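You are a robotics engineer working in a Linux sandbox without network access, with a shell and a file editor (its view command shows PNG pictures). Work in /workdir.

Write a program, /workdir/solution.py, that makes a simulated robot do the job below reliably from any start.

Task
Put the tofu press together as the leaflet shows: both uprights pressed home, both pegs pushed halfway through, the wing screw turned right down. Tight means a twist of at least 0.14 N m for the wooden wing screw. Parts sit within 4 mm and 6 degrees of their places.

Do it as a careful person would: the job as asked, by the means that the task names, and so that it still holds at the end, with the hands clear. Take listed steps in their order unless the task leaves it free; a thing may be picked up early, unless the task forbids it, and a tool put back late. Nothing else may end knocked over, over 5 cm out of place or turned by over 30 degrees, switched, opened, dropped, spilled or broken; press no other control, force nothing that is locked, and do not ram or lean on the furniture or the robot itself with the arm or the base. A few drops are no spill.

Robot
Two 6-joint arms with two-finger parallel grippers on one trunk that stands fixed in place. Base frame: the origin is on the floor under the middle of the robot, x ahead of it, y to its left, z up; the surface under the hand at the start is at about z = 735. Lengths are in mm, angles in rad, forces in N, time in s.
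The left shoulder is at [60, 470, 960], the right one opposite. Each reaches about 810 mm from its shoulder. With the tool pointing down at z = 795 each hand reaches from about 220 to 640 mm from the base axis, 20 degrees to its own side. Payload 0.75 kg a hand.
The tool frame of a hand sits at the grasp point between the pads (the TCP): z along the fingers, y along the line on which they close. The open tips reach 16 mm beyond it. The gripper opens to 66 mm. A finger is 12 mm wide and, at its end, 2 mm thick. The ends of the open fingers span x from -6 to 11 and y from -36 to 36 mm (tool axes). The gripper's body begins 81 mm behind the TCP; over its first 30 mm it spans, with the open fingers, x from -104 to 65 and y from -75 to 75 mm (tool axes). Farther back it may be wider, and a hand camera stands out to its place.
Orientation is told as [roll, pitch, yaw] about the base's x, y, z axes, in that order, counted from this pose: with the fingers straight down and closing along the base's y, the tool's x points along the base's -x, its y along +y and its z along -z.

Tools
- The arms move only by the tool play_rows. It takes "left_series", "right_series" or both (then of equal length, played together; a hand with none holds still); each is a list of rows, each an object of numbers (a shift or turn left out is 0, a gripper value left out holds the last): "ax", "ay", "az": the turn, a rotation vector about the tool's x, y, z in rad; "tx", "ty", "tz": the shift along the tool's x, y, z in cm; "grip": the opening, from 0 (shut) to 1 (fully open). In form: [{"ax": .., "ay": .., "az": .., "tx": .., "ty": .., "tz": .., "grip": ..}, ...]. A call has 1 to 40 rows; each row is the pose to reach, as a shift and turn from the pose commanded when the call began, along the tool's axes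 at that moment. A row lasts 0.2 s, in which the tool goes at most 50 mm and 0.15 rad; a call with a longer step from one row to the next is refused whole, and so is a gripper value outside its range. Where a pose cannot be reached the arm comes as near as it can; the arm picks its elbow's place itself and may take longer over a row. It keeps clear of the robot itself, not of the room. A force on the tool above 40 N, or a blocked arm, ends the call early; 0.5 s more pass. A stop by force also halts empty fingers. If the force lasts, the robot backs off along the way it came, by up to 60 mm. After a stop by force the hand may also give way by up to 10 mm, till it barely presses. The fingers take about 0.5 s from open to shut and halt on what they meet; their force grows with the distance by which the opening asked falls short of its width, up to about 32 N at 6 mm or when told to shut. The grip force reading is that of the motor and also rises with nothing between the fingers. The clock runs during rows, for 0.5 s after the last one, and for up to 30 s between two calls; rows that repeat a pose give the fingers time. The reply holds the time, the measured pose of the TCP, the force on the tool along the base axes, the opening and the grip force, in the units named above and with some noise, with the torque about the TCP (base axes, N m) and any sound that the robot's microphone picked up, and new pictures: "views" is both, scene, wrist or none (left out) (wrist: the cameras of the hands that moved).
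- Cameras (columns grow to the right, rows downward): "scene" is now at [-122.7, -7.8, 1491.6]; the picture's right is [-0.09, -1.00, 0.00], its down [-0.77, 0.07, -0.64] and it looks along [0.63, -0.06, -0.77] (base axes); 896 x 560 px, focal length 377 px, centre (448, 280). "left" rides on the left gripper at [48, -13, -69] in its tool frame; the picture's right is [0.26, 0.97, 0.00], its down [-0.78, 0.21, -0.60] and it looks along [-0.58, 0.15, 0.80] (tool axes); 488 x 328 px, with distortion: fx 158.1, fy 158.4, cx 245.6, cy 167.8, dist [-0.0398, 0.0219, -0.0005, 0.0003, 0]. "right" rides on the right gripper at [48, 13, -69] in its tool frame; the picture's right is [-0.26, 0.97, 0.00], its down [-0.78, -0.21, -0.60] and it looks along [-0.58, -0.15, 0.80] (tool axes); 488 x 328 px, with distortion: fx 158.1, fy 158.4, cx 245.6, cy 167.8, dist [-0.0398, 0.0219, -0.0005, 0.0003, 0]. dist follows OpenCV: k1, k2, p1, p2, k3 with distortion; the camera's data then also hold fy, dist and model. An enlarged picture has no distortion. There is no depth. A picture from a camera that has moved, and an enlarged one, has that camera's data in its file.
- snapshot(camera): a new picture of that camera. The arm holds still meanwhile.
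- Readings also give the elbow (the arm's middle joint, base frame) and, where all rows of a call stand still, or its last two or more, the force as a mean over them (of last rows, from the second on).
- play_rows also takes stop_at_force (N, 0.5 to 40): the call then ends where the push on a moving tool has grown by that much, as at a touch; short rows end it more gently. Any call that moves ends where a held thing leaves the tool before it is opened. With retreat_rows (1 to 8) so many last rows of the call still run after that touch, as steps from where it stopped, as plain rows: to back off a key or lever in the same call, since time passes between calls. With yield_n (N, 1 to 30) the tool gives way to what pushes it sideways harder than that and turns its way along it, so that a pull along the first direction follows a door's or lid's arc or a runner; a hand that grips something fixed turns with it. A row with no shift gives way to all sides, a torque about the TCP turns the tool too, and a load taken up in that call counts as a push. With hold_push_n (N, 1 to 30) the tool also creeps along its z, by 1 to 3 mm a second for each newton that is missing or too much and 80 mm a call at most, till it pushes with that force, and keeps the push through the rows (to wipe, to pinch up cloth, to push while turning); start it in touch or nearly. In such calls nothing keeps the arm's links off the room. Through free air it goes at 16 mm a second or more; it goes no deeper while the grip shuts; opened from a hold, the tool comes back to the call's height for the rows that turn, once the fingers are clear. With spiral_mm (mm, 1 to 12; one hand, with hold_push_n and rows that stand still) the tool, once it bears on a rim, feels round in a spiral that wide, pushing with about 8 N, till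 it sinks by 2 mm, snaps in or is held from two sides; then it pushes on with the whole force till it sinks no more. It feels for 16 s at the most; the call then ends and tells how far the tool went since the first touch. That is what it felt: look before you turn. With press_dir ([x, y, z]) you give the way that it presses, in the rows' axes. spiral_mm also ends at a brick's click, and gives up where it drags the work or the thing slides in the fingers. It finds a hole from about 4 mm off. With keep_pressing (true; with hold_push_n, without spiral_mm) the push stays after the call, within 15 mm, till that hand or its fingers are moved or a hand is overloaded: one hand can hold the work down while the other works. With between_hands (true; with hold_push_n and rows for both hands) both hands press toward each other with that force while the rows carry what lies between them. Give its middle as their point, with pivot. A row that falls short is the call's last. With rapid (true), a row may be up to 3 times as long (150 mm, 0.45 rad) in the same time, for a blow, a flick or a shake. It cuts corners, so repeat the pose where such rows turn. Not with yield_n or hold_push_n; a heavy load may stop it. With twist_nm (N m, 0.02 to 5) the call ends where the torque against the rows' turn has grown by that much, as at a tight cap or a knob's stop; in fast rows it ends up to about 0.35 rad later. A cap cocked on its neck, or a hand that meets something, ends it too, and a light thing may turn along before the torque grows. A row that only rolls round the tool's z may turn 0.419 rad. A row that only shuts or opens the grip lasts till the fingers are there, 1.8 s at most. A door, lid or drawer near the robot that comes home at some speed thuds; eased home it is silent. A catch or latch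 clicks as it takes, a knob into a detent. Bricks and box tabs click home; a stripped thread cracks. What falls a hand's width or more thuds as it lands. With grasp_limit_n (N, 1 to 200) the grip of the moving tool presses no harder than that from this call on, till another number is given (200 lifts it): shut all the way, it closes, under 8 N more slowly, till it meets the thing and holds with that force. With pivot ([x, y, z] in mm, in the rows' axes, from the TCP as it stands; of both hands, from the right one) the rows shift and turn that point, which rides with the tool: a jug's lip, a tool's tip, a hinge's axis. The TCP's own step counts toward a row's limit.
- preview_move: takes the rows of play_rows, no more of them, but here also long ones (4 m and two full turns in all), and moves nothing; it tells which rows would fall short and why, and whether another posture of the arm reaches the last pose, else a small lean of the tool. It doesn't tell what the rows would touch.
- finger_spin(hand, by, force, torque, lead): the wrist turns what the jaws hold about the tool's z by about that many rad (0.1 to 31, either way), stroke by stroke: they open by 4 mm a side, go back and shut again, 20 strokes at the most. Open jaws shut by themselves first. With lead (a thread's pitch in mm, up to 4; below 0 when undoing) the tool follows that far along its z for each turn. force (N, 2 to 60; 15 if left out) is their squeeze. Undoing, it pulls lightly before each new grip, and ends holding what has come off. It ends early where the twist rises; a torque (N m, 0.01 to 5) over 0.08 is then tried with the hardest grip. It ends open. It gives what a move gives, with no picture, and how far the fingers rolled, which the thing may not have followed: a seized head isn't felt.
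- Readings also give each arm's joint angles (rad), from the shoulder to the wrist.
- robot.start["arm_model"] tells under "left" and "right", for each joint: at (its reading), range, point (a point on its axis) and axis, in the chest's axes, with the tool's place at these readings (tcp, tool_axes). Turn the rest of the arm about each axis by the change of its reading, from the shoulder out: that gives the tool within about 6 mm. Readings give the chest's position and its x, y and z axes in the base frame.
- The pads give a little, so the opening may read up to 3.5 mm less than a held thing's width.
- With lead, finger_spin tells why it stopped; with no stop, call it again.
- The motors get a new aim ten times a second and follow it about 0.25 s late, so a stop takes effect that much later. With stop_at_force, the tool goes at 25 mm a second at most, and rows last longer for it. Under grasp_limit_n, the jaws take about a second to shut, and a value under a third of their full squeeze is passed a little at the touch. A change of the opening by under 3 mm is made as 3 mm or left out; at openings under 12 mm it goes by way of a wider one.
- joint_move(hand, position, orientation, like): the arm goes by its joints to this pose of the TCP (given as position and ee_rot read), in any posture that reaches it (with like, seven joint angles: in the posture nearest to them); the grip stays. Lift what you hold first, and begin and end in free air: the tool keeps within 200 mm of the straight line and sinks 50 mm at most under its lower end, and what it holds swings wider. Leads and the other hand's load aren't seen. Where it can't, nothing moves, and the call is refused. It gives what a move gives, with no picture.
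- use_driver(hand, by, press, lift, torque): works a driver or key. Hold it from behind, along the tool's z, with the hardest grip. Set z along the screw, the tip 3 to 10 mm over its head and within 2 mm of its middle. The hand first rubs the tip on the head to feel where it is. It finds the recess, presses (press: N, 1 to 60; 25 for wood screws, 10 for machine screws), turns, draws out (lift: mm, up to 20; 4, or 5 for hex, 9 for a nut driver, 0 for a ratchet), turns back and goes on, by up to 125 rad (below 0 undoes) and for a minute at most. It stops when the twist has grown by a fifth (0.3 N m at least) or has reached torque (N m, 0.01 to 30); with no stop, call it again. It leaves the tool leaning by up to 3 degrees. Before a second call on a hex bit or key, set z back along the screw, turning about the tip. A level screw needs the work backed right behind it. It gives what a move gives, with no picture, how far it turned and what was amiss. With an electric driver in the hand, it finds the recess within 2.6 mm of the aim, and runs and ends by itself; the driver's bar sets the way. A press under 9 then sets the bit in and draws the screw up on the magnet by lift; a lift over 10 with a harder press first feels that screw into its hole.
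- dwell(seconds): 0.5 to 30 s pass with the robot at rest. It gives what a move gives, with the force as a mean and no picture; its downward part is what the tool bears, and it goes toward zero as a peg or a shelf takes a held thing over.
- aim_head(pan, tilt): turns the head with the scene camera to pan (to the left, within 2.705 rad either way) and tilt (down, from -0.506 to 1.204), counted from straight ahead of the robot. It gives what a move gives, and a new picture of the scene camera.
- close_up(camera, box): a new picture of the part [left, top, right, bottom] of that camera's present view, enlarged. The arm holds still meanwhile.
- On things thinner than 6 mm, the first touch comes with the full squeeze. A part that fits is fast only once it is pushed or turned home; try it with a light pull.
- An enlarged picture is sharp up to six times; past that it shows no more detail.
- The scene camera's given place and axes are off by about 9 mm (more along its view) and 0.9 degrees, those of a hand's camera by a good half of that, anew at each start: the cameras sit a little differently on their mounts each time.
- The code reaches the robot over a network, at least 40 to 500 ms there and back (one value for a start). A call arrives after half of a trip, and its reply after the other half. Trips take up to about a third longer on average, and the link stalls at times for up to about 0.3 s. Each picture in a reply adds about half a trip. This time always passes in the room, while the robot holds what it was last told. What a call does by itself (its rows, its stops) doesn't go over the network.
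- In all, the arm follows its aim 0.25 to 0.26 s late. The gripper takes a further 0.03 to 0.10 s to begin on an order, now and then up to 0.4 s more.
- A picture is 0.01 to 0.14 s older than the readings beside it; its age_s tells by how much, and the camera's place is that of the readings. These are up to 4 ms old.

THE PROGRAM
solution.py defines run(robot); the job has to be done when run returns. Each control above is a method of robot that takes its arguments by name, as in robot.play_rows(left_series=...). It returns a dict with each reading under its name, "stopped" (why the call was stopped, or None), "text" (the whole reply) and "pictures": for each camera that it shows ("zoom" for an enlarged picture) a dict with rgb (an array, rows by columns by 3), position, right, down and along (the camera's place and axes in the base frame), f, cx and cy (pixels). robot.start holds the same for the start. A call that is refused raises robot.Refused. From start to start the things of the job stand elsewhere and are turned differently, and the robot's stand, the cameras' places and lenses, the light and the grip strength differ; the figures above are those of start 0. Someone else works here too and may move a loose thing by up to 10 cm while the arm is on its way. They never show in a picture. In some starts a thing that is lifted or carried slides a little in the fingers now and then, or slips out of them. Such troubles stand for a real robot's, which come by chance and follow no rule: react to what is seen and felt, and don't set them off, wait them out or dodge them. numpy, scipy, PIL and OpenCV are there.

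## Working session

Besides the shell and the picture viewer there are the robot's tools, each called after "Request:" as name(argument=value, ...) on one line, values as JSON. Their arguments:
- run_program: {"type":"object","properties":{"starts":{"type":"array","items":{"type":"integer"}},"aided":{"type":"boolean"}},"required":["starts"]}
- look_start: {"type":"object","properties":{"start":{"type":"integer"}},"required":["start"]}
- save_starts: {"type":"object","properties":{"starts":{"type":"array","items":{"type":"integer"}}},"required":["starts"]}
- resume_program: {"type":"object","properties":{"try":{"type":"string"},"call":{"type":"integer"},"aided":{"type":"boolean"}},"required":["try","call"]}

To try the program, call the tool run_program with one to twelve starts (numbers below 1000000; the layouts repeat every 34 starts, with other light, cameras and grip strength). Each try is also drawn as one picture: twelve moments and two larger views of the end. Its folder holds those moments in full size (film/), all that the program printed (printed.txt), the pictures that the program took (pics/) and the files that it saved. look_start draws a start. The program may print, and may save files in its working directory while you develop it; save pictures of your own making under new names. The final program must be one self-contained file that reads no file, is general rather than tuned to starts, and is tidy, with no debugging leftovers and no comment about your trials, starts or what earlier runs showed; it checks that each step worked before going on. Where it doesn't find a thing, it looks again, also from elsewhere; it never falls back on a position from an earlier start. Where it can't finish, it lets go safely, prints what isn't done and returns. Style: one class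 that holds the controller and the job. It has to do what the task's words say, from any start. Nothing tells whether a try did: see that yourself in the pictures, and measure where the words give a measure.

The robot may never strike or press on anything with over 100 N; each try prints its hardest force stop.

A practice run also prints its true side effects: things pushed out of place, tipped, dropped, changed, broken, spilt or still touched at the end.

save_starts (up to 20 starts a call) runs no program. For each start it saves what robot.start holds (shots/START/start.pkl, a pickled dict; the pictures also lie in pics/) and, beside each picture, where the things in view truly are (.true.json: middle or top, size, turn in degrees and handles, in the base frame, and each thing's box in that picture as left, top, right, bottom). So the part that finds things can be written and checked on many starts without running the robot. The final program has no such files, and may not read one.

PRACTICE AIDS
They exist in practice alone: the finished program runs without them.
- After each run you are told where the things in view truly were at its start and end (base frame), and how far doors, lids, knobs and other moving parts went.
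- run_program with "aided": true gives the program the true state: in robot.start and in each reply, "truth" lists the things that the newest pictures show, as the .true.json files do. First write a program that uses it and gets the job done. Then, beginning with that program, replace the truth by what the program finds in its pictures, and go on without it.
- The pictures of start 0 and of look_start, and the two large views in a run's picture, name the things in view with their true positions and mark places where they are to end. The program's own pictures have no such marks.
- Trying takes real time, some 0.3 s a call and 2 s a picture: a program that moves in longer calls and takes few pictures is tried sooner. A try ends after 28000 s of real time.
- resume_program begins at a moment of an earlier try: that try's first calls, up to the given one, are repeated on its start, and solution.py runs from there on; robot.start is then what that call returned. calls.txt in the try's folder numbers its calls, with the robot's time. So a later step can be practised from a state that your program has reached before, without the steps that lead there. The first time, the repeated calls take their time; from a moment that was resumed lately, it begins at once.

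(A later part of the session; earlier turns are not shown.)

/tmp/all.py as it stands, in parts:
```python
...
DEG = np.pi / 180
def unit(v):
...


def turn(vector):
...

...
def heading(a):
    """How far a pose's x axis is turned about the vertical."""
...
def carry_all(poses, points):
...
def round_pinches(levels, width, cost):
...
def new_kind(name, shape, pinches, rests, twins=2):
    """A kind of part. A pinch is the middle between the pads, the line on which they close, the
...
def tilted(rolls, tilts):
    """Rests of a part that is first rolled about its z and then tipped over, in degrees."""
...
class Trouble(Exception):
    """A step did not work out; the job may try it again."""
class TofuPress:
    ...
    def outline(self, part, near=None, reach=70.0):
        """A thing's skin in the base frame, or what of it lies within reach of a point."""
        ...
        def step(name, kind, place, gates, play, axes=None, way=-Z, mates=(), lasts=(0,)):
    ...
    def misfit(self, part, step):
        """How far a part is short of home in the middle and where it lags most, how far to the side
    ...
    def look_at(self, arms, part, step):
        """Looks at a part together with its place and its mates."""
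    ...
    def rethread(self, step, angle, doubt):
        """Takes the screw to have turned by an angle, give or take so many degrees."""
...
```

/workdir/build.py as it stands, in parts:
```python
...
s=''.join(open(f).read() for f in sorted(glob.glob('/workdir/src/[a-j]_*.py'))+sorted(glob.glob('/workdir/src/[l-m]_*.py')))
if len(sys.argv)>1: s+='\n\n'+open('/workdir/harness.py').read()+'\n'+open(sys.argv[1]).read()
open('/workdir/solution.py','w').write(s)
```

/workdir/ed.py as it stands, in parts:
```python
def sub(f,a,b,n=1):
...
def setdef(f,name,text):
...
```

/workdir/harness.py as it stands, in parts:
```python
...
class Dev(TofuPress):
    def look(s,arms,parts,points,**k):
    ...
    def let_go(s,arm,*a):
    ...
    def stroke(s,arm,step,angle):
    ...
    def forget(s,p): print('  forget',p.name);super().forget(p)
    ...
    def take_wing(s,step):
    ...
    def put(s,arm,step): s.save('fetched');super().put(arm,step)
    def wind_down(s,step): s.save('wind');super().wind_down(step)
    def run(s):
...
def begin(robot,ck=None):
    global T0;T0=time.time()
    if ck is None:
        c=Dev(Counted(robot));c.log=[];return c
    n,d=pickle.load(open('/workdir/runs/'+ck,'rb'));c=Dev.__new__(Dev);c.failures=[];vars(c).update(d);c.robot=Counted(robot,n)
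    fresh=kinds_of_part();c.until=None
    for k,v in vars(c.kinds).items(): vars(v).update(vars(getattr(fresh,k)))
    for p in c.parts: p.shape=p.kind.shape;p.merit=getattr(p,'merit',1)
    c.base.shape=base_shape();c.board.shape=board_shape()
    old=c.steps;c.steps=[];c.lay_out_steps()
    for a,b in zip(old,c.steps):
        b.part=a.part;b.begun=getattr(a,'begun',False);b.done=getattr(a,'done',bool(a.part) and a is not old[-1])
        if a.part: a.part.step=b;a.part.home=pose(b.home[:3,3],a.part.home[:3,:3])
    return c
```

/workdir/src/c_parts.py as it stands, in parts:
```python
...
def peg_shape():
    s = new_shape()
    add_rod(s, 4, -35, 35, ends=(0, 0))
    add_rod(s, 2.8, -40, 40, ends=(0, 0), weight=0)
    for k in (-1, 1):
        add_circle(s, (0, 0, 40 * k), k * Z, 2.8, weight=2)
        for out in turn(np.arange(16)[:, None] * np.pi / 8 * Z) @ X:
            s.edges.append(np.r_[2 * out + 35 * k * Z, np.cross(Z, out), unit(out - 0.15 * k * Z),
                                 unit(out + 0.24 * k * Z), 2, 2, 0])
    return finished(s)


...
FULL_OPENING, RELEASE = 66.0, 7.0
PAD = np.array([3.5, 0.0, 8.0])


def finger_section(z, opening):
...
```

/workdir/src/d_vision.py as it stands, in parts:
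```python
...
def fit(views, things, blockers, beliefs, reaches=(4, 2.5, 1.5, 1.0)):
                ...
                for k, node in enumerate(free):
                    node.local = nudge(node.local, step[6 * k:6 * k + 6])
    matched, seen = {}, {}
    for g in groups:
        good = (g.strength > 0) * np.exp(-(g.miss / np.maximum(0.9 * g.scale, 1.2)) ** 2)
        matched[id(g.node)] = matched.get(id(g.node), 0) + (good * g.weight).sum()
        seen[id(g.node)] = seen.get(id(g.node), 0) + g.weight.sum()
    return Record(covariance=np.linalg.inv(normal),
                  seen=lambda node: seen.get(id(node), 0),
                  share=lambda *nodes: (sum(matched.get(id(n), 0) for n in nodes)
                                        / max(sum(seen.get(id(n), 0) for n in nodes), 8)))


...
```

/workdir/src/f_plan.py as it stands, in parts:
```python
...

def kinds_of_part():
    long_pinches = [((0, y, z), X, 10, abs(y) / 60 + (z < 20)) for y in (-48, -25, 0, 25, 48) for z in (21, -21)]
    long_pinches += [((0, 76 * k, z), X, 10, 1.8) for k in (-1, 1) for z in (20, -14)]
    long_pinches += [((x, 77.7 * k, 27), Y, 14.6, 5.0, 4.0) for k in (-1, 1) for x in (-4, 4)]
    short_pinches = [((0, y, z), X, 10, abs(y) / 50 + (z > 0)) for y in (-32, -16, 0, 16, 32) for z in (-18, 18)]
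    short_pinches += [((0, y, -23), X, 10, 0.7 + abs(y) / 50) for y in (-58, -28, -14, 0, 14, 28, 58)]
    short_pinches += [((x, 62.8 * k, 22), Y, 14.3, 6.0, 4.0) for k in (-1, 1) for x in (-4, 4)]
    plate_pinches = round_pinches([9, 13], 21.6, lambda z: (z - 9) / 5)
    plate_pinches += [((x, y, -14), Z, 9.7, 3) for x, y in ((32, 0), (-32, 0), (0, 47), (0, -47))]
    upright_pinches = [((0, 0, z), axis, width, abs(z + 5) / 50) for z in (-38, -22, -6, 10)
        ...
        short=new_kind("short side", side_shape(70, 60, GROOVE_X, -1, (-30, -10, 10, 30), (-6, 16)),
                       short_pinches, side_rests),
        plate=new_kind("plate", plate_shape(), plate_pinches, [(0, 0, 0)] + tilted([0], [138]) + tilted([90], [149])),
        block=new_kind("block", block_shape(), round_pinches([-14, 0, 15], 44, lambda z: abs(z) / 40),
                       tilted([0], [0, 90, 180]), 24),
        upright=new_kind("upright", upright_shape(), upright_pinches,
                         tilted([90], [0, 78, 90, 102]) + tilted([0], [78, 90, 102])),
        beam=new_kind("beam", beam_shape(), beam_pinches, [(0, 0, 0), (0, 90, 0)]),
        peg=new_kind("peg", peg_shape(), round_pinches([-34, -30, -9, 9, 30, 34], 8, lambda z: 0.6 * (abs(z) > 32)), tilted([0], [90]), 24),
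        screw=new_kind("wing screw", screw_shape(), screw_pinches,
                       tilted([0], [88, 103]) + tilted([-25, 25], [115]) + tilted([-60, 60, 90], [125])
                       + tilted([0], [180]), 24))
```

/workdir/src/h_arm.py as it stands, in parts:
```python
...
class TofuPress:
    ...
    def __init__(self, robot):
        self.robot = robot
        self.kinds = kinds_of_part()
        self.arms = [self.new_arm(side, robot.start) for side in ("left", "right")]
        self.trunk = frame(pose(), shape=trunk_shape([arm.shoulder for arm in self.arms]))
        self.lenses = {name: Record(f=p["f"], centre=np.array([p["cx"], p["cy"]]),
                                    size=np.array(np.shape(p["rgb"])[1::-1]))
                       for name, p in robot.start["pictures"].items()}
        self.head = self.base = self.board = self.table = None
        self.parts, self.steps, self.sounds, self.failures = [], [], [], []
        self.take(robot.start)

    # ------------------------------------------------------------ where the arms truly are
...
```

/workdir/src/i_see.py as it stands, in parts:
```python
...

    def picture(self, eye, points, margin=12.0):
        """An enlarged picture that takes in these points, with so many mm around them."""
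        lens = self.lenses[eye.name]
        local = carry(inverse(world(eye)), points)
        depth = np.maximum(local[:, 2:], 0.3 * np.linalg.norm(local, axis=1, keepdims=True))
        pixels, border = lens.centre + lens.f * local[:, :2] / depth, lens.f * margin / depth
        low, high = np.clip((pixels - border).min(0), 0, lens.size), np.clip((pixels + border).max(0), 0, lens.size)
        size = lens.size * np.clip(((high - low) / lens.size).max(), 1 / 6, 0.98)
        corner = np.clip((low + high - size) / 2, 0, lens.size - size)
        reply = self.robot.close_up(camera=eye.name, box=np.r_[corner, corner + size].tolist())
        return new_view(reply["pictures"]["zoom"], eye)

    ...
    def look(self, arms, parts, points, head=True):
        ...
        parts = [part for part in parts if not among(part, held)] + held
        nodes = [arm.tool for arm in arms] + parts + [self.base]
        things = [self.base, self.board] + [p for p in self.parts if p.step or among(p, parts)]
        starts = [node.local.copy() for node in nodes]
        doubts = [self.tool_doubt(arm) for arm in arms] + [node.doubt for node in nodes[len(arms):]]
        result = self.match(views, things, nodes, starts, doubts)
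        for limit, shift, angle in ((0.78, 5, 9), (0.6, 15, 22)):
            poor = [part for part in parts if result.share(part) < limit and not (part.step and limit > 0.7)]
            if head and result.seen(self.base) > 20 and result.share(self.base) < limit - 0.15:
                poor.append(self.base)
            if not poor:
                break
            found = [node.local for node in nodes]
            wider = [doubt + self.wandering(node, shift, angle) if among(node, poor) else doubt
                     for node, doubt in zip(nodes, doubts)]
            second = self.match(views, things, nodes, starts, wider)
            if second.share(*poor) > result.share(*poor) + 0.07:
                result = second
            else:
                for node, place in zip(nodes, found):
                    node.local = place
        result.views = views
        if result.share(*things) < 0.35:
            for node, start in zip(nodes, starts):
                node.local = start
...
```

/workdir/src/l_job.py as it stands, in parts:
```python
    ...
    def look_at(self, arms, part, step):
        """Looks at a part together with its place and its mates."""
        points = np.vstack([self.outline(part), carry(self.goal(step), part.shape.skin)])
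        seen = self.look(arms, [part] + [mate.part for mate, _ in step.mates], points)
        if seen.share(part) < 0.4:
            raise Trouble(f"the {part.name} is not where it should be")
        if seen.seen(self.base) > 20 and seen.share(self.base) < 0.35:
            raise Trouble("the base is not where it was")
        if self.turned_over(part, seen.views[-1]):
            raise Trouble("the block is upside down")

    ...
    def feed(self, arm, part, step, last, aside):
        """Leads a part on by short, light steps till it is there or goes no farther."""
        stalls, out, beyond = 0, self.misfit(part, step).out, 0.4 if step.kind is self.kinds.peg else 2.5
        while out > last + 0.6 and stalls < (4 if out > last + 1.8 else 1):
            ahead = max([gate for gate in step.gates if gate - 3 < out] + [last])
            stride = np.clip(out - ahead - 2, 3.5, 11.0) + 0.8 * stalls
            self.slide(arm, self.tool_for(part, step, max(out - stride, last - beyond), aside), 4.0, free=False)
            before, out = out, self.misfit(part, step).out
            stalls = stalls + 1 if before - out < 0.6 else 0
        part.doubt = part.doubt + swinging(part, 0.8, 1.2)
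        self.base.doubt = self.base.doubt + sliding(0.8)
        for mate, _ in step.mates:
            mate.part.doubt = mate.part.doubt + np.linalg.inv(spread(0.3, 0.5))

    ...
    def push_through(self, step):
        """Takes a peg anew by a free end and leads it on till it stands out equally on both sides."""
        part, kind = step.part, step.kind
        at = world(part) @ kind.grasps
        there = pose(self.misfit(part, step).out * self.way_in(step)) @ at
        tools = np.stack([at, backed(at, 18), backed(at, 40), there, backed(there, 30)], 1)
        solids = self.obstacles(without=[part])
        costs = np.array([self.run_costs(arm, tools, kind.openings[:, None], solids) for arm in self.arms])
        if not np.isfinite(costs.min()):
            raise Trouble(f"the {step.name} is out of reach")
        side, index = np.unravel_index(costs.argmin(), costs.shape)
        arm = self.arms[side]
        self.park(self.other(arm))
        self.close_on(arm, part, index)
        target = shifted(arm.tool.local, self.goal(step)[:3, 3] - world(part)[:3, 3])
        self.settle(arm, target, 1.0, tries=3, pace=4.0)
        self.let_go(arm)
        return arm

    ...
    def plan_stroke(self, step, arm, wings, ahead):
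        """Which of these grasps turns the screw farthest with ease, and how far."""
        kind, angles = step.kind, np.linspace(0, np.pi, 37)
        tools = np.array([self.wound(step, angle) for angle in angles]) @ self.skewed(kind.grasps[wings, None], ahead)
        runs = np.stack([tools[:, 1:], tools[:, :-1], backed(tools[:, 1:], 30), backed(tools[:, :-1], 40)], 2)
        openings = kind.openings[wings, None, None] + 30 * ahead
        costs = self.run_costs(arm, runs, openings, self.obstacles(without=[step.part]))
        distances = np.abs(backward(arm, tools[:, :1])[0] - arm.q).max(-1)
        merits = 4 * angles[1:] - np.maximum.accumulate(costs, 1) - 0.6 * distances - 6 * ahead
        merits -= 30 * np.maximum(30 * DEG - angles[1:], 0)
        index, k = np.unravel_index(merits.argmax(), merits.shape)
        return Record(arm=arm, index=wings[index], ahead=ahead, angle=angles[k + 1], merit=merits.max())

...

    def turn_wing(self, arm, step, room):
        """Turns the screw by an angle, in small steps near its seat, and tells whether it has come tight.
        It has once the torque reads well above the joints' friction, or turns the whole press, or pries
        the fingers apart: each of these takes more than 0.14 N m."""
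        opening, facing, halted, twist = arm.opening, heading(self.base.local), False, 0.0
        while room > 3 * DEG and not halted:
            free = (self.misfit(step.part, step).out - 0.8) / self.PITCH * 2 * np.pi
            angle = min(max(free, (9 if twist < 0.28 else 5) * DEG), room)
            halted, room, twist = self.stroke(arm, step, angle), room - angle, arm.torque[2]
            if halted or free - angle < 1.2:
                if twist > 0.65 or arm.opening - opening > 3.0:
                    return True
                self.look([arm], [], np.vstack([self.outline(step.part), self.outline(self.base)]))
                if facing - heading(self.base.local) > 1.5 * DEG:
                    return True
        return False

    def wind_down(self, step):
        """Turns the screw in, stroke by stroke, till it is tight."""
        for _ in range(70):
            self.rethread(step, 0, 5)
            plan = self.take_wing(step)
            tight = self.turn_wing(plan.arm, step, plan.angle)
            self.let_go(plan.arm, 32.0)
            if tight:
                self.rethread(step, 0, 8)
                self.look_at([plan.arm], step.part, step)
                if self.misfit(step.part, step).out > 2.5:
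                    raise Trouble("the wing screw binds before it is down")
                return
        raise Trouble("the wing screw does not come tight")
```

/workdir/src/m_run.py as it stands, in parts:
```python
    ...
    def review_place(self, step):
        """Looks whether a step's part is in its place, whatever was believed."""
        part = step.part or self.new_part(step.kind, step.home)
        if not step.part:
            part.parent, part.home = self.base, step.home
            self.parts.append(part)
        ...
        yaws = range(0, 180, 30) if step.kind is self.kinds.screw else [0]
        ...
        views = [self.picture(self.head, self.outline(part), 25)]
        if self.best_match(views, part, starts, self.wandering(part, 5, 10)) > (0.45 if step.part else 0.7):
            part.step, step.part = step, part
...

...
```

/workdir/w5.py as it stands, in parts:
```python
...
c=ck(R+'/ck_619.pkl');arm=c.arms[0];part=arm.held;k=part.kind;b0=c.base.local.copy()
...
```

View /workdir/m.png

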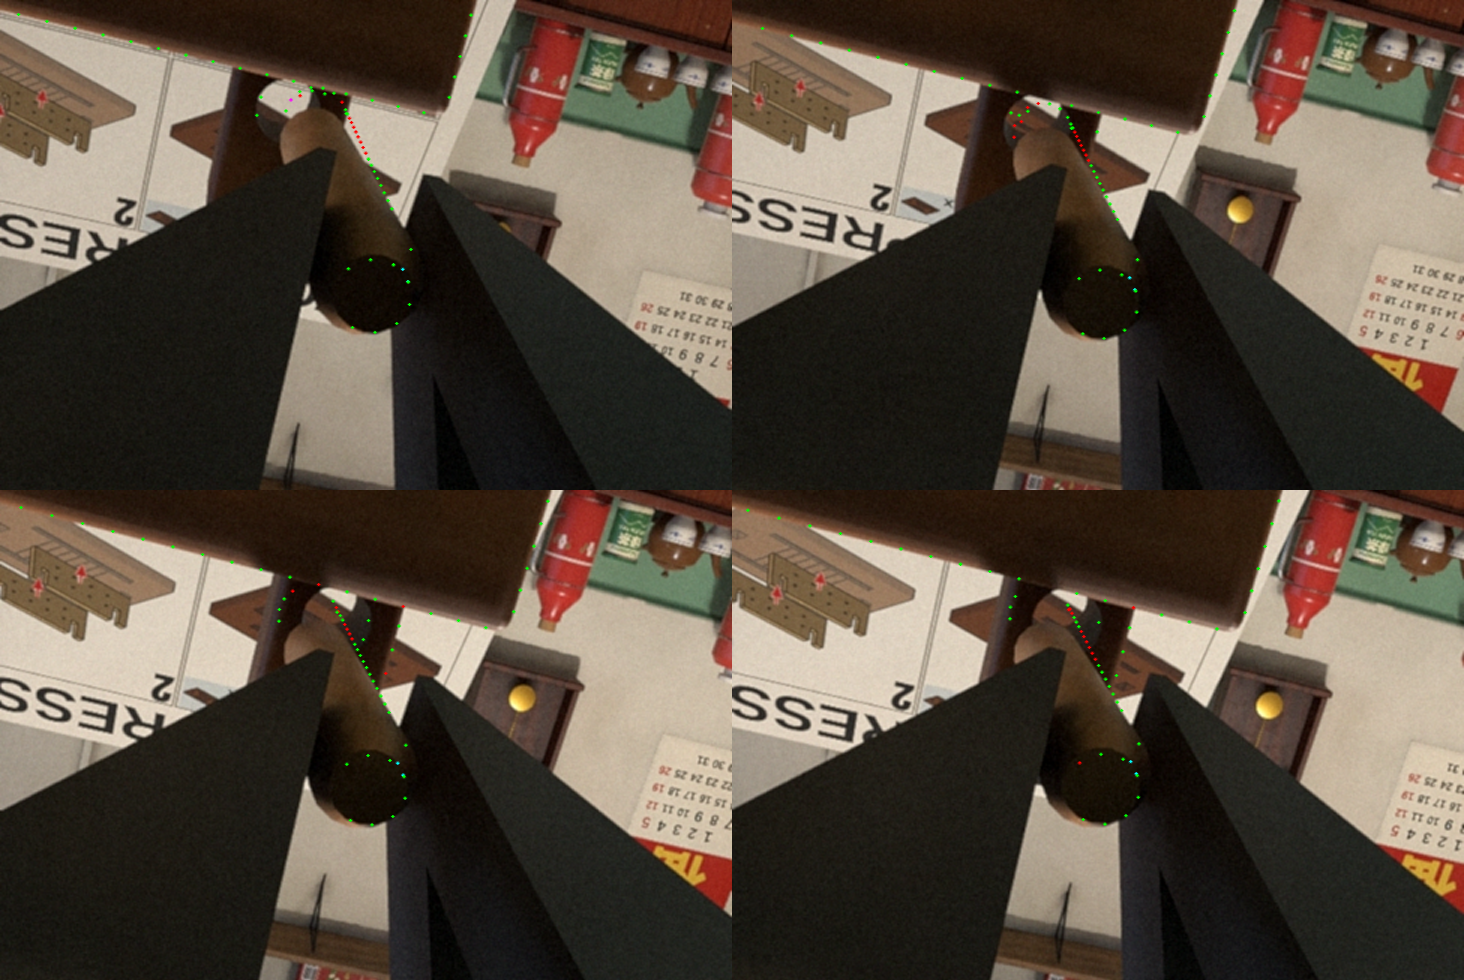

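```bash
cd /workdir; cat > /tmp/e6.py <<'E'
from ed import *
sub('c','''        for out in turn(np.arange(16)[:, None] * np.pi / 8 * Z) @ X:
            s.edges.append(np.r_[2 * out + 35 * k * Z, np.cross(Z, out), unit(out - 0.15 * k * Z),
                                 unit(out + 0.24 * k * Z), 2, 2, 0])
''','')
sub('c','''PAD = np.array([3.5, 0.0, 8.0])
''','''PAD = np.array([3.5, 0.0, 8.0])
HAND_CAMERA = np.array([48.0, 0.0, -69.0])
''')
sub('f','''def kinds_of_part():
''','''def peg_kind():
    """Grasps in which the hand's camera sees the peg's free end endways on cost more."""
    pinches = round_pinches([-34, -30, -9, 9, 30, 34], 8, lambda z: 0.6 * (abs(z) > 32))
    peg = new_kind("peg", peg_shape(), pinches, tilted([0], [90]), 24)
    pads, eyes = carry_all(peg.grasps, np.array([PAD, HAND_CAMERA])).transpose(1, 0, 2)
    sights = unit(eyes + 40 * np.sign(pads[:, 2:]) * Z)
    peg.costs += 10 * np.maximum(0.55 - np.linalg.norm(sights[:, :2], axis=1), 0)
    return peg


def kinds_of_part():
''')
sub('f','''        peg=new_kind("peg", peg_shape(), round_pinches([-34, -30, -9, 9, 30, 34], 8, lambda z: 0.6 * (abs(z) > 32)), tilted([0], [90]), 24),
''','''        peg=peg_kind(),
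''')
sub('d','''seen=lambda node: seen.get(id(node), 0),''','''seen=lambda *nodes: sum(seen.get(id(n), 0) for n in nodes),''')
sub('i','''    def picture(self''','''    def built(self):
        """The base and the parts that are on it."""
        return [self.base] + [part for part in self.parts if part.parent is self.base]

    def picture(self''')
sub('i','''            if head and result.seen(self.base) > 20 and result.share(self.base) < limit - 0.15:
                poor.append(self.base)
            if not poor:
                break
''','''            lost = head and result.seen(*self.built()) > 20 and result.share(*self.built()) < limit - 0.13
            if not poor and not lost:
                break
            judged, poor = poor + self.built() * bool(lost), poor + [self.base] * bool(lost)
''')
sub('i','if second.share(*poor) > result.share(*poor) + 0.07:','if second.share(*judged) > result.share(*judged) + 0.07:')
sub('l','''        if seen.seen(self.base) > 20 and seen.share(self.base) < 0.35:''','''        if seen.seen(*self.built()) > 20 and seen.share(*self.built()) < 0.5:''')
sub('l','''            stalls = stalls + 1 if before - out < 0.6 else 0
''','''            stalls = stalls + 1 if before - out < 0.6 else stalls * (before - out < 1.8)
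''')
sub('l','''        if not np.isfinite(costs.min()):
            raise Trouble(f"the {step.name} is out of reach")''','''        if not np.isfinite(costs.min()):
            self.forget(part)
            raise Trouble(f"the {step.name} is out of reach")''')
sub('m','> (0.45 if step.part else 0.7):','> (0.62 if step.part else 0.7):')
# screw
sub('l','''        merits = 4 * angles[1:] - np.maximum.accumulate(costs, 1) - 0.6 * distances - 6 * ahead
        merits -= 30 * np.maximum(30 * DEG - angles[1:], 0)
''','''        merits = 4 * angles[1:] - np.maximum.accumulate(costs, 1) - 0.6 * distances
        skew_cost, least = (30, 18 * DEG) if self.misfit(step.part, step).out < 1.6 else (6, 30 * DEG)
        merits -= skew_cost * ahead + 30 * np.maximum(least - angles[1:], 0)
''')
setdef('l','turn_wing','''
    def turn_wing(self, arm, step, room):
        """Turns the screw by an angle, in small steps near its seat, and tells whether it has come tight.
        It has once the torque reads well above the joints' friction, or holds the fingers apart, or turns
        the whole press: each of these takes more than 0.14 N m."""
        facing, halted, twist, friction = heading(self.base.local), False, 0.3, 0.5
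        while arm.opening < step.part.width + 2.5:
            if halted or room < 2 * DEG:
                return False
            free = (self.misfit(step.part, step).out - 1.0) / self.PITCH * 2 * np.pi
            angle = min(max(free, np.clip(13 * (0.8 - twist), 2.5, 8) * DEG), room)
            halted, room, twist = self.stroke(arm, step, angle), room - angle, arm.torque[2]
            if halted or free - angle < 1.0:
                if twist > max(friction + 0.3, 0.6):
                    break
                self.look([arm], [], np.vstack([self.outline(step.part), self.outline(self.base)]))
                if facing - heading(self.base.local) > 1.5 * DEG:
                    break
            friction = min(friction, twist)
        return self.misfit(step.part, step).out < 2.5
''')
setdef('l','wind_down','''
    def wind_down(self, step):
        """Turns the screw in, stroke by stroke, till it is tight."""
        for _ in range(70):
            if self.tight:
                return
            self.rethread(step, 0, 5)
            plan = self.take_wing(step)
            self.tight = self.turn_wing(plan.arm, step, plan.angle)
            self.let_go(plan.arm, 32.0)
            if self.tight:
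                self.rethread(step, 0, 8)
                self.look_at([plan.arm], step.part, step)
                self.tight = self.misfit(step.part, step).out < 2.5
        raise Trouble("the wing screw does not come tight")
''')
sub('h','''self.failures = [], [], [], []
''','''self.failures = [], [], [], []
        self.tight = False
''')
sub('harness.py',"c.failures=[];vars","c.failures=[];c.tight=False;vars")
E
PYTHONPATH=. python3 /tmp/e6.py; cat offfind.py; sed -i 's/^c=ck(R+.\/ck_619.pkl.);arm/c=ck(R+"\/ck_619.pkl");c.arms[0].held.kind=peg_kind();arm/' w5.py; python3 w5.py | head -8; python3 w2.py
```

```text
exec(open('/workdir/prof.py').read().split('if __name__')[0])
exec(open('/workdir/offplan.py').read().split('def setup')[0].split('\n',1)[1])
class Mock:
    def __init__(s,n):
        s.start=pickle.load(open(f'/workdir/shots/{n%34}/start.pkl','rb'));d=glob.glob(f'/workdir/runs/*_start{n}/pics')[0]
        s.p=load(sorted(glob.glob(d+'/*scene.png'))[-1][:-4]);s.start['pictures']['scene']=s.p;s.big=cv2.resize(s.p['rgb'],None,fx=4,fy=4,interpolation=cv2.INTER_CUBIC)
        for f in sorted(glob.glob(d+'/*zoom.png')):
            z=load(f[:-4]);x,y=round(s.p['cx']*4-z['cx']),round(s.p['cy']*4-z['cy']);s.big[y:y+560,x:x+896]=z['rgb']
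    def aim_head(s,**k): return {**s.start,'pictures':{'scene':s.p}}
    def close_up(s,camera,box):
        k=896/(box[2]-box[0]);M=np.array([[4/k,0,box[0]*4+2/k-.5],[0,4/k,box[1]*4+2/k-.5]])
        rgb=cv2.warpAffine(s.big,M,(896,560),flags=cv2.INTER_CUBIC|cv2.WARP_INVERSE_MAP)
        return {'pictures':{'zoom':{**s.p,'rgb':rgb,'f':s.p['f']*k,'cx':(s.p['cx']-box[0])*k,'cy':(s.p['cy']-box[1])*k}}}
def test(n,show=False):
    c=TofuPress(Mock(n));c.take=lambda r:r
    for a in c.arms: a.q=backward(a,c.rest_pose(a))[0];c.pose_arm(a)
    t0=time.time();c.lay_out_steps();views=c.find_kit(0,.85);c.find_parts(views);th=truth(n%34)
    b=[t for t in th if t['name']=='long mould side'];B=np.array([max(t['centre'][0] for t in b)-85,b[0]['centre'][1]-300,771]);o=f'{n} '+str(np.round(c.head.local[:3,:3].T@(c.head.local-camera_pose(c.robot.p))[:3,3]))+f'{fit(views,[c.base]+c.parts[:6],c.blockers(),[],(1.5,)).share(c.base,*c.parts[:6]):.2f}'
    for p in c.parts[6:]:
        ts=[t for t in th if p.name.split()[-1] in t['name']];k=carry(inverse(c.base.local),p.local[:3,3])+B
        if not ts: o+=f' | {p.name} ?';continue
        t=min(ts,key=lambda t:length(k-t['centre']));d=k-t['centre']
        o+=f" | {p.name[-5:]} {p.merit:.2f} {d[0]:.0f},{d[1]:.0f},{d[2]:.0f} t{np.arccos(p.local[2,2])/DEG:.0f}/{t['tilt']:.0f}"+('!!' if length(d)>4 else '')
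    print(o,len(c.parts),f'{time.time()-t0:.0f}s',flush=True)
    if show: tile([draw(c.picture(c.head,c.outline(p),25),[p],c.blockers(),.55) for p in c.parts[6:]],3,f'/tmp/f{n}.png')
    return c
if __name__=='__main__':
    for n in map(int,sys.argv[1:]): test(n,True)
0 0 left  l  |  5.5 z-34 l0 a10 |  4.8 z-34 l0 a60 |  3.7 z-34 l0 a10 |  1.9 z-34 l0 a30 |  2.0 z-34 l0 a70
0 0 left  r  |  7.9 z-34 l0 a40 |  6.9 z-34 l0 a60 |  5.8 z-34 l0 a70 |  3.7 z-34 l0 a30 |  3.4 z-34 l0 a40
0 0 right l  | 18.6 z-34 l1 a50 |      -          |      -          |      -          | 15.2 z-34 l1 a50
0 0 right r  |  5.4 z-34 l0 a10 |  4.6 z-34 l0 a 0 |  3.6 z-34 l0 a10 |  1.9 z-34 l0 a30 |  1.9 z-34 l0 a70
0 -50 left  l  |  5.9 z-34 l0 a10 |  4.9 z-34 l0 a60 |  4.1 z-34 l0 a10 |  2.2 z-34 l0 a30 |  2.1 z-34 l0 a70
0 -50 left  r  |  6.7 z-34 l0 a50 |  5.7 z-34 l0 a60 |  4.6 z-34 l0 a70 |  2.7 z-34 l0 a30 |  2.9 z-34 l0 a70
0 -50 right l  |      -          |      -          |      -          |      -          |      -         
0 -50 right r  |  5.3 z-34 l0 a10 |  4.5 z-34 l0 a 0 |  3.5 z-34 l0 a10 |  1.9 z-34 l0 a30 |  1.9 z-34 l0 a70
0 15  l54t50:0+75 l15t50:16+75 l15t50:0+5 l54t70:0+45 l54t50:0+35 l54t50:0+10 l15t70:0+45 l15t50:0+35 l15t50:0+10 l54t70:0+45 0.6s
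0 -5  l54t70:0+30 l54t50:0+35 l15t70:24+30 l15t50:0+35 r54t70:0+25 l54t70:0+35 l54t50:0+30 r15t60:0+20 l15t70:8+25 l15t50:0+40 r54t70:0+20 l54t70:0+40 0.5s
0 -35  r15t50:8+80 l15t50:24+40 r54t70:0+30 r15t50:8+80 r15t70:0+5 r54t50:0+40 r54t50:0+40 r54t70:0+10 r15t50:8+70 0.5s
0 -85  r15t50:0+105 r54t40:0+75 r15t50:0+105 r54t40:0+75 r15t50:0+105 0.5s
-50 15  l54t50:0+95 l15t40:0+80 l54t50:0+100 l15t40:0+80 l54t50:0+100 0.6s
-100 -35  r15t40:0+100 r54t40:0+90 r15t40:0+90 r54t40:0+90 r15t40:0+90 0.6s
```

```bash
cd /workdir; ls; wc -l src/*; cat build.py; cat xfull.py; cat harness.py
```

```text
an1.py
an2.py
an3.py
an4.py
an5.py
build.py
cal_008_start1.pkl
cal_008_start18.pkl
dev.py
ed.py
fing.pkl
g1.py
g10.py
g2.py
g3.py
g4.py
g5.py
g6.py
g7.py
g8.py
g9.py
harness.py
k0.py
kin0.py
m.png
mont.py
offfind.py
offplan.py
pics
plot.py
prof.py
rp.py
runs
shots
solution.py
src
start0
tab.py
tab.txt
tab2.py
v.py
w1.py
w2.py
w3.py
w4.py
w5.py
x1.py
x2.py
x3.py
x4.py
x5.py
xfull.py
      0 src/__pycache__
     75 src/a_math.py
     99 src/b_shape.py
    183 src/c_parts.py
    294 src/d_vision.py
     72 src/e_arm.py
    121 src/f_plan.py
     48 src/g_find.py
    260 src/h_arm.py
    344 src/i_see.py
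    211 src/j_plan.py
    368 src/l_job.py
    199 src/m_run.py
   2274 total
import glob,sys
s=''.join(open(f).read() for f in sorted(glob.glob('/workdir/src/[a-j]_*.py'))+sorted(glob.glob('/workdir/src/[l-m]_*.py')))
if len(sys.argv)>1: s+='\n\n'+open('/workdir/harness.py').read()+'\n'+open(sys.argv[1]).read()
open('/workdir/solution.py','w').write(s)
def run(robot):
    begin(robot).run()
import pickle,os,time,sys,traceback
np.set_printoptions(precision=1,suppress=True,linewidth=200)
_d=open('/workdir/dev.py').read();exec(_d[_d.index('def draw'):])
U=np.array([1,1,1,57.3,57.3,57.3])
class Counted:
    def __init__(s,r,n=0): s.r=r;s.n=n;s.start=r.start;s.Refused=r.Refused;s.t=0
    def __getattr__(s,k):
        f=getattr(s.r,k)
        def g(**a):
            o=f(**a);s.n+=1;s.t=o.get('time_s',s.t);s.last=o
            if o.get('stopped'): print('   STOPPED',s.n,k,o['stopped'])
            return o
        return g
sz=lambda g:f'{length(g[:3]):.1f}/{length(g[3:])/DEG:.1f}'
class Dev(TofuPress):
    def look(s,arms,parts,points,**k):
        nodes=[a.tool for a in arms]+[p for p in parts if not any(a.held is p for a in arms)]+[a.held for a in arms if a.held];b0=s.base.local.copy();before=[n.local.copy() for n in nodes]
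        r=super().look(arms,parts,points,**k)
        th=[s.base,s.board]+[p for p in s.parts if p.step or any(p is n for n in nodes)]
        os.makedirs('looks',exist_ok=True)
        tile([draw(v,th,s.blockers(),560/v.size[1]) for v in r.views],len(r.views),f'looks/{s.robot.n:04d}.jpg')
        print(f'  look {s.robot.n} all {r.share(*th):.2f} base {r.share(s.base):.2f} {sz(gap(b0,s.base.local))}',*[f"| {n.name or 'tool'} {sz(gap(b,n.local))}"+(f' {r.share(n):.2f}' if n.name else '') for n,b in zip(nodes,before)])
        return r
    def follow(s,arm,postures,*a,**k):
        q0=arm.q.copy();b=arm.bias.copy();r=super().follow(arm,postures,*a,**k)
        s.log.append((s.robot.n,arm.side,q0,np.array(postures)[-1],arm.q.copy(),arm.aim.copy(),b,a,k,arm.force));return r
    def take(s,reply):
        r=super().take(reply)
        for l in reply.get('text','').split('\n'):
            if l.startswith('heard'): print('   SOUND',getattr(s.robot,'n',0),l)
        return r
    def slide(s,arm,target,pace=8.0,free=True):
        super().slide(arm,target,pace,free)
        if getattr(s,'cur',None) and arm.held and hasattr(arm.held,'home') and not free:
            m=s.misfit(arm.held,s.cur);s.trace.append(f'{m.out:.1f}/{m.aside:.1f}')
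    def settle(s,arm,target,tolerance=1.0,points=(PAD,),*a,**k):
        n=s.robot.n;ok=super().settle(arm,target,tolerance,points,*a,**k)
        if not ok or s.robot.n-n>2: print(f'  settle {s.robot.n} x{s.robot.n-n} {ok} tol {tolerance} miss {np.linalg.norm(s.misplaced(arm,target,points),axis=1).max():.1f}')
        return ok
    def feed(s,arm,part,step,*a,**k):
        s.cur=step;m=s.misfit(part,step);s.trace=[f'{m.out:.1f}/{m.aside:.1f}']
        try: return super().feed(arm,part,step,*a,**k)
        finally: s.cur=None;print('  feed',s.robot.n,*s.trace,'F',arm.force)
    def plan_pick(s,part,step):
        t=time.time();o=super().plan_pick(part,step);k=part.kind;g=k.grasps[o.index]
        print(f'  plan {part.name} {o.arm.side} cost {o.cost:.1f} direct {o.direct} w{k.widths[o.index]} pad {carry(g,PAD)} tilt {np.arccos(-(world(part)@g)[2,2])/DEG:.0f} ({time.time()-t:.1f}s)');return o
    def plan_meeting(s,giver,part,step):
        t=time.time();o=super().plan_meeting(giver,part,step);k=part.kind;g=k.grasps[o.index]
        print(f'  meet cost {o.cost:.1f} w{k.widths[o.index]} pad {carry(g,PAD)} at {o.place[:3,3]} ({time.time()-t:.1f}s)');return o
    def close_on(s,arm,part,*a,**k):
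        super().close_on(arm,part,*a,**k);print(f"  grasp {s.robot.n} {arm.side} w{part.width} gap {arm.opening} F{s.robot.last[arm.side+'_grasp_force']} tilt {np.arccos(-arm.tool.local[2,2])/DEG:.0f}")
    def let_go(s,arm,*a):
        p=arm.held
        if p.step and p.parent is arm.tool: s.rep(p.step,'held')
        super().let_go(arm,*a)
    def stroke(s,arm,step,angle):
        r=super().stroke(arm,step,angle)
        print(f'  stroke {s.robot.n} {angle/DEG:.0f} halted {r} out {s.misfit(step.part,step).out:.1f} head {heading(world(step.part))/DEG:.0f} base {heading(s.base.local)/DEG:.1f} Tz {arm.torque[2]:.2f} gap {arm.opening}');return r
    def find(s,kind,views):
        p=super().find(kind,views);print('  find',s.robot.n,kind.name,*((p.local[:3,3],p.local[:3,2],f'{p.merit:.2f}') if p else ['NONE']));return p
    def forget(s,p): print('  forget',p.name);super().forget(p)
    def best_match(s,views,node,*a):
        r=super().best_match(views,node,*a);print(f'  best_match {s.robot.n} {node.name or "base"} {r:.2f}');return r
    def take_wing(s,step):
        p=super().take_wing(step)
        if p.ahead: print(f'  ahead {p.ahead/DEG:.0f}')
        return p
    def tamp(s,step): s.rep(step,'TAMP');return super().tamp(step)
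    def push_through(s,step): s.rep(step,'PUSH');return super().push_through(step)
    def lay_aside(s,arm): print('  LAY ASIDE',s.robot.n);return super().lay_aside(arm)
    def recover(s,step,th):
        s.ntr=getattr(s,'ntr',0)+1;s.save('trouble')
        if s.ntr>9 or time.time()-T0>5000: print('CAP');raise SystemExit
        super().recover(step,th);s.show(f'looks/rec{s.robot.n}',s.survey()) if 0 else None
    def review(s,views,step):
        super().review(views,step);s.show(f'looks/{s.robot.n:04d}',views)
    def prepare(s):
        if not s.steps:
            super().prepare();print('  base',s.base.local[:3,3],*[a.error[:6]/DEG for a in s.arms]);s.save('prepared')
    def carry_out(s,step):
        if step.done and not s.steps[-1].done: return
        print('##',step.name)
        if getattr(s,'troubled',False):
            s.troubled=False
            try: TofuPress.recover(s,step,False)
            except Trouble as t: print(t)
        super().carry_out(step);s.rep(step,'DONE');s.save()
        if step.name==getattr(s,'until',None): raise SystemExit
    def put(s,arm,step): s.save('fetched');super().put(arm,step)
    def wind_down(s,step): s.save('wind');super().wind_down(step)
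    def run(s):
        try: super().run()
        except SystemExit: pass
        finally:
            for st in s.steps:
                if st.part: s.rep(st,'END')
            if s.base: print('base',s.base.local[:3,3],f'{heading(s.base.local)/DEG:.1f} t={s.robot.t} calls {s.robot.n} real={time.time()-T0:.0f}')
    def rep(s,step,tag=''):
        m=s.misfit(step.part,step);print(f' {tag} {step.name}: out {m.out:.1f} lag {m.lag:.1f} aside {m.aside:.1f} askew {m.askew/DEG:.1f}')
    def save(s,name=''):
        d={k:v for k,v in vars(s).items() if k!='robot'}
        pickle.dump((s.robot.n,d),open(f'ck_{s.robot.n}.pkl','wb'));print(f'== ck {s.robot.n} {name} t={s.robot.t} real={time.time()-T0:.0f}');sys.stdout.flush()
    def show(s,name,views,things=None):
        tile([draw(v,things or [s.base,s.board]+s.parts,s.blockers()) for v in views],2,name+'.jpg')
def begin(robot,ck=None):
    global T0;T0=time.time()
    if ck is None:
        c=Dev(Counted(robot));c.log=[];return c
    n,d=pickle.load(open('/workdir/runs/'+ck,'rb'));c=Dev.__new__(Dev);c.failures=[];c.tight=False;vars(c).update(d);c.robot=Counted(robot,n)
    fresh=kinds_of_part();c.until=None
    for k,v in vars(c.kinds).items(): vars(v).update(vars(getattr(fresh,k)))
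    for p in c.parts: p.shape=p.kind.shape;p.merit=getattr(p,'merit',1)
    c.base.shape=base_shape();c.board.shape=board_shape()
    old=c.steps;c.steps=[];c.lay_out_steps()
    for a,b in zip(old,c.steps):
        b.part=a.part;b.begun=getattr(a,'begun',False);b.done=getattr(a,'done',bool(a.part) and a is not old[-1])
        if a.part: a.part.step=b;a.part.home=pose(b.home[:3,3],a.part.home[:3,:3])
    return cwc: src/__pycache__: Is a directory
```

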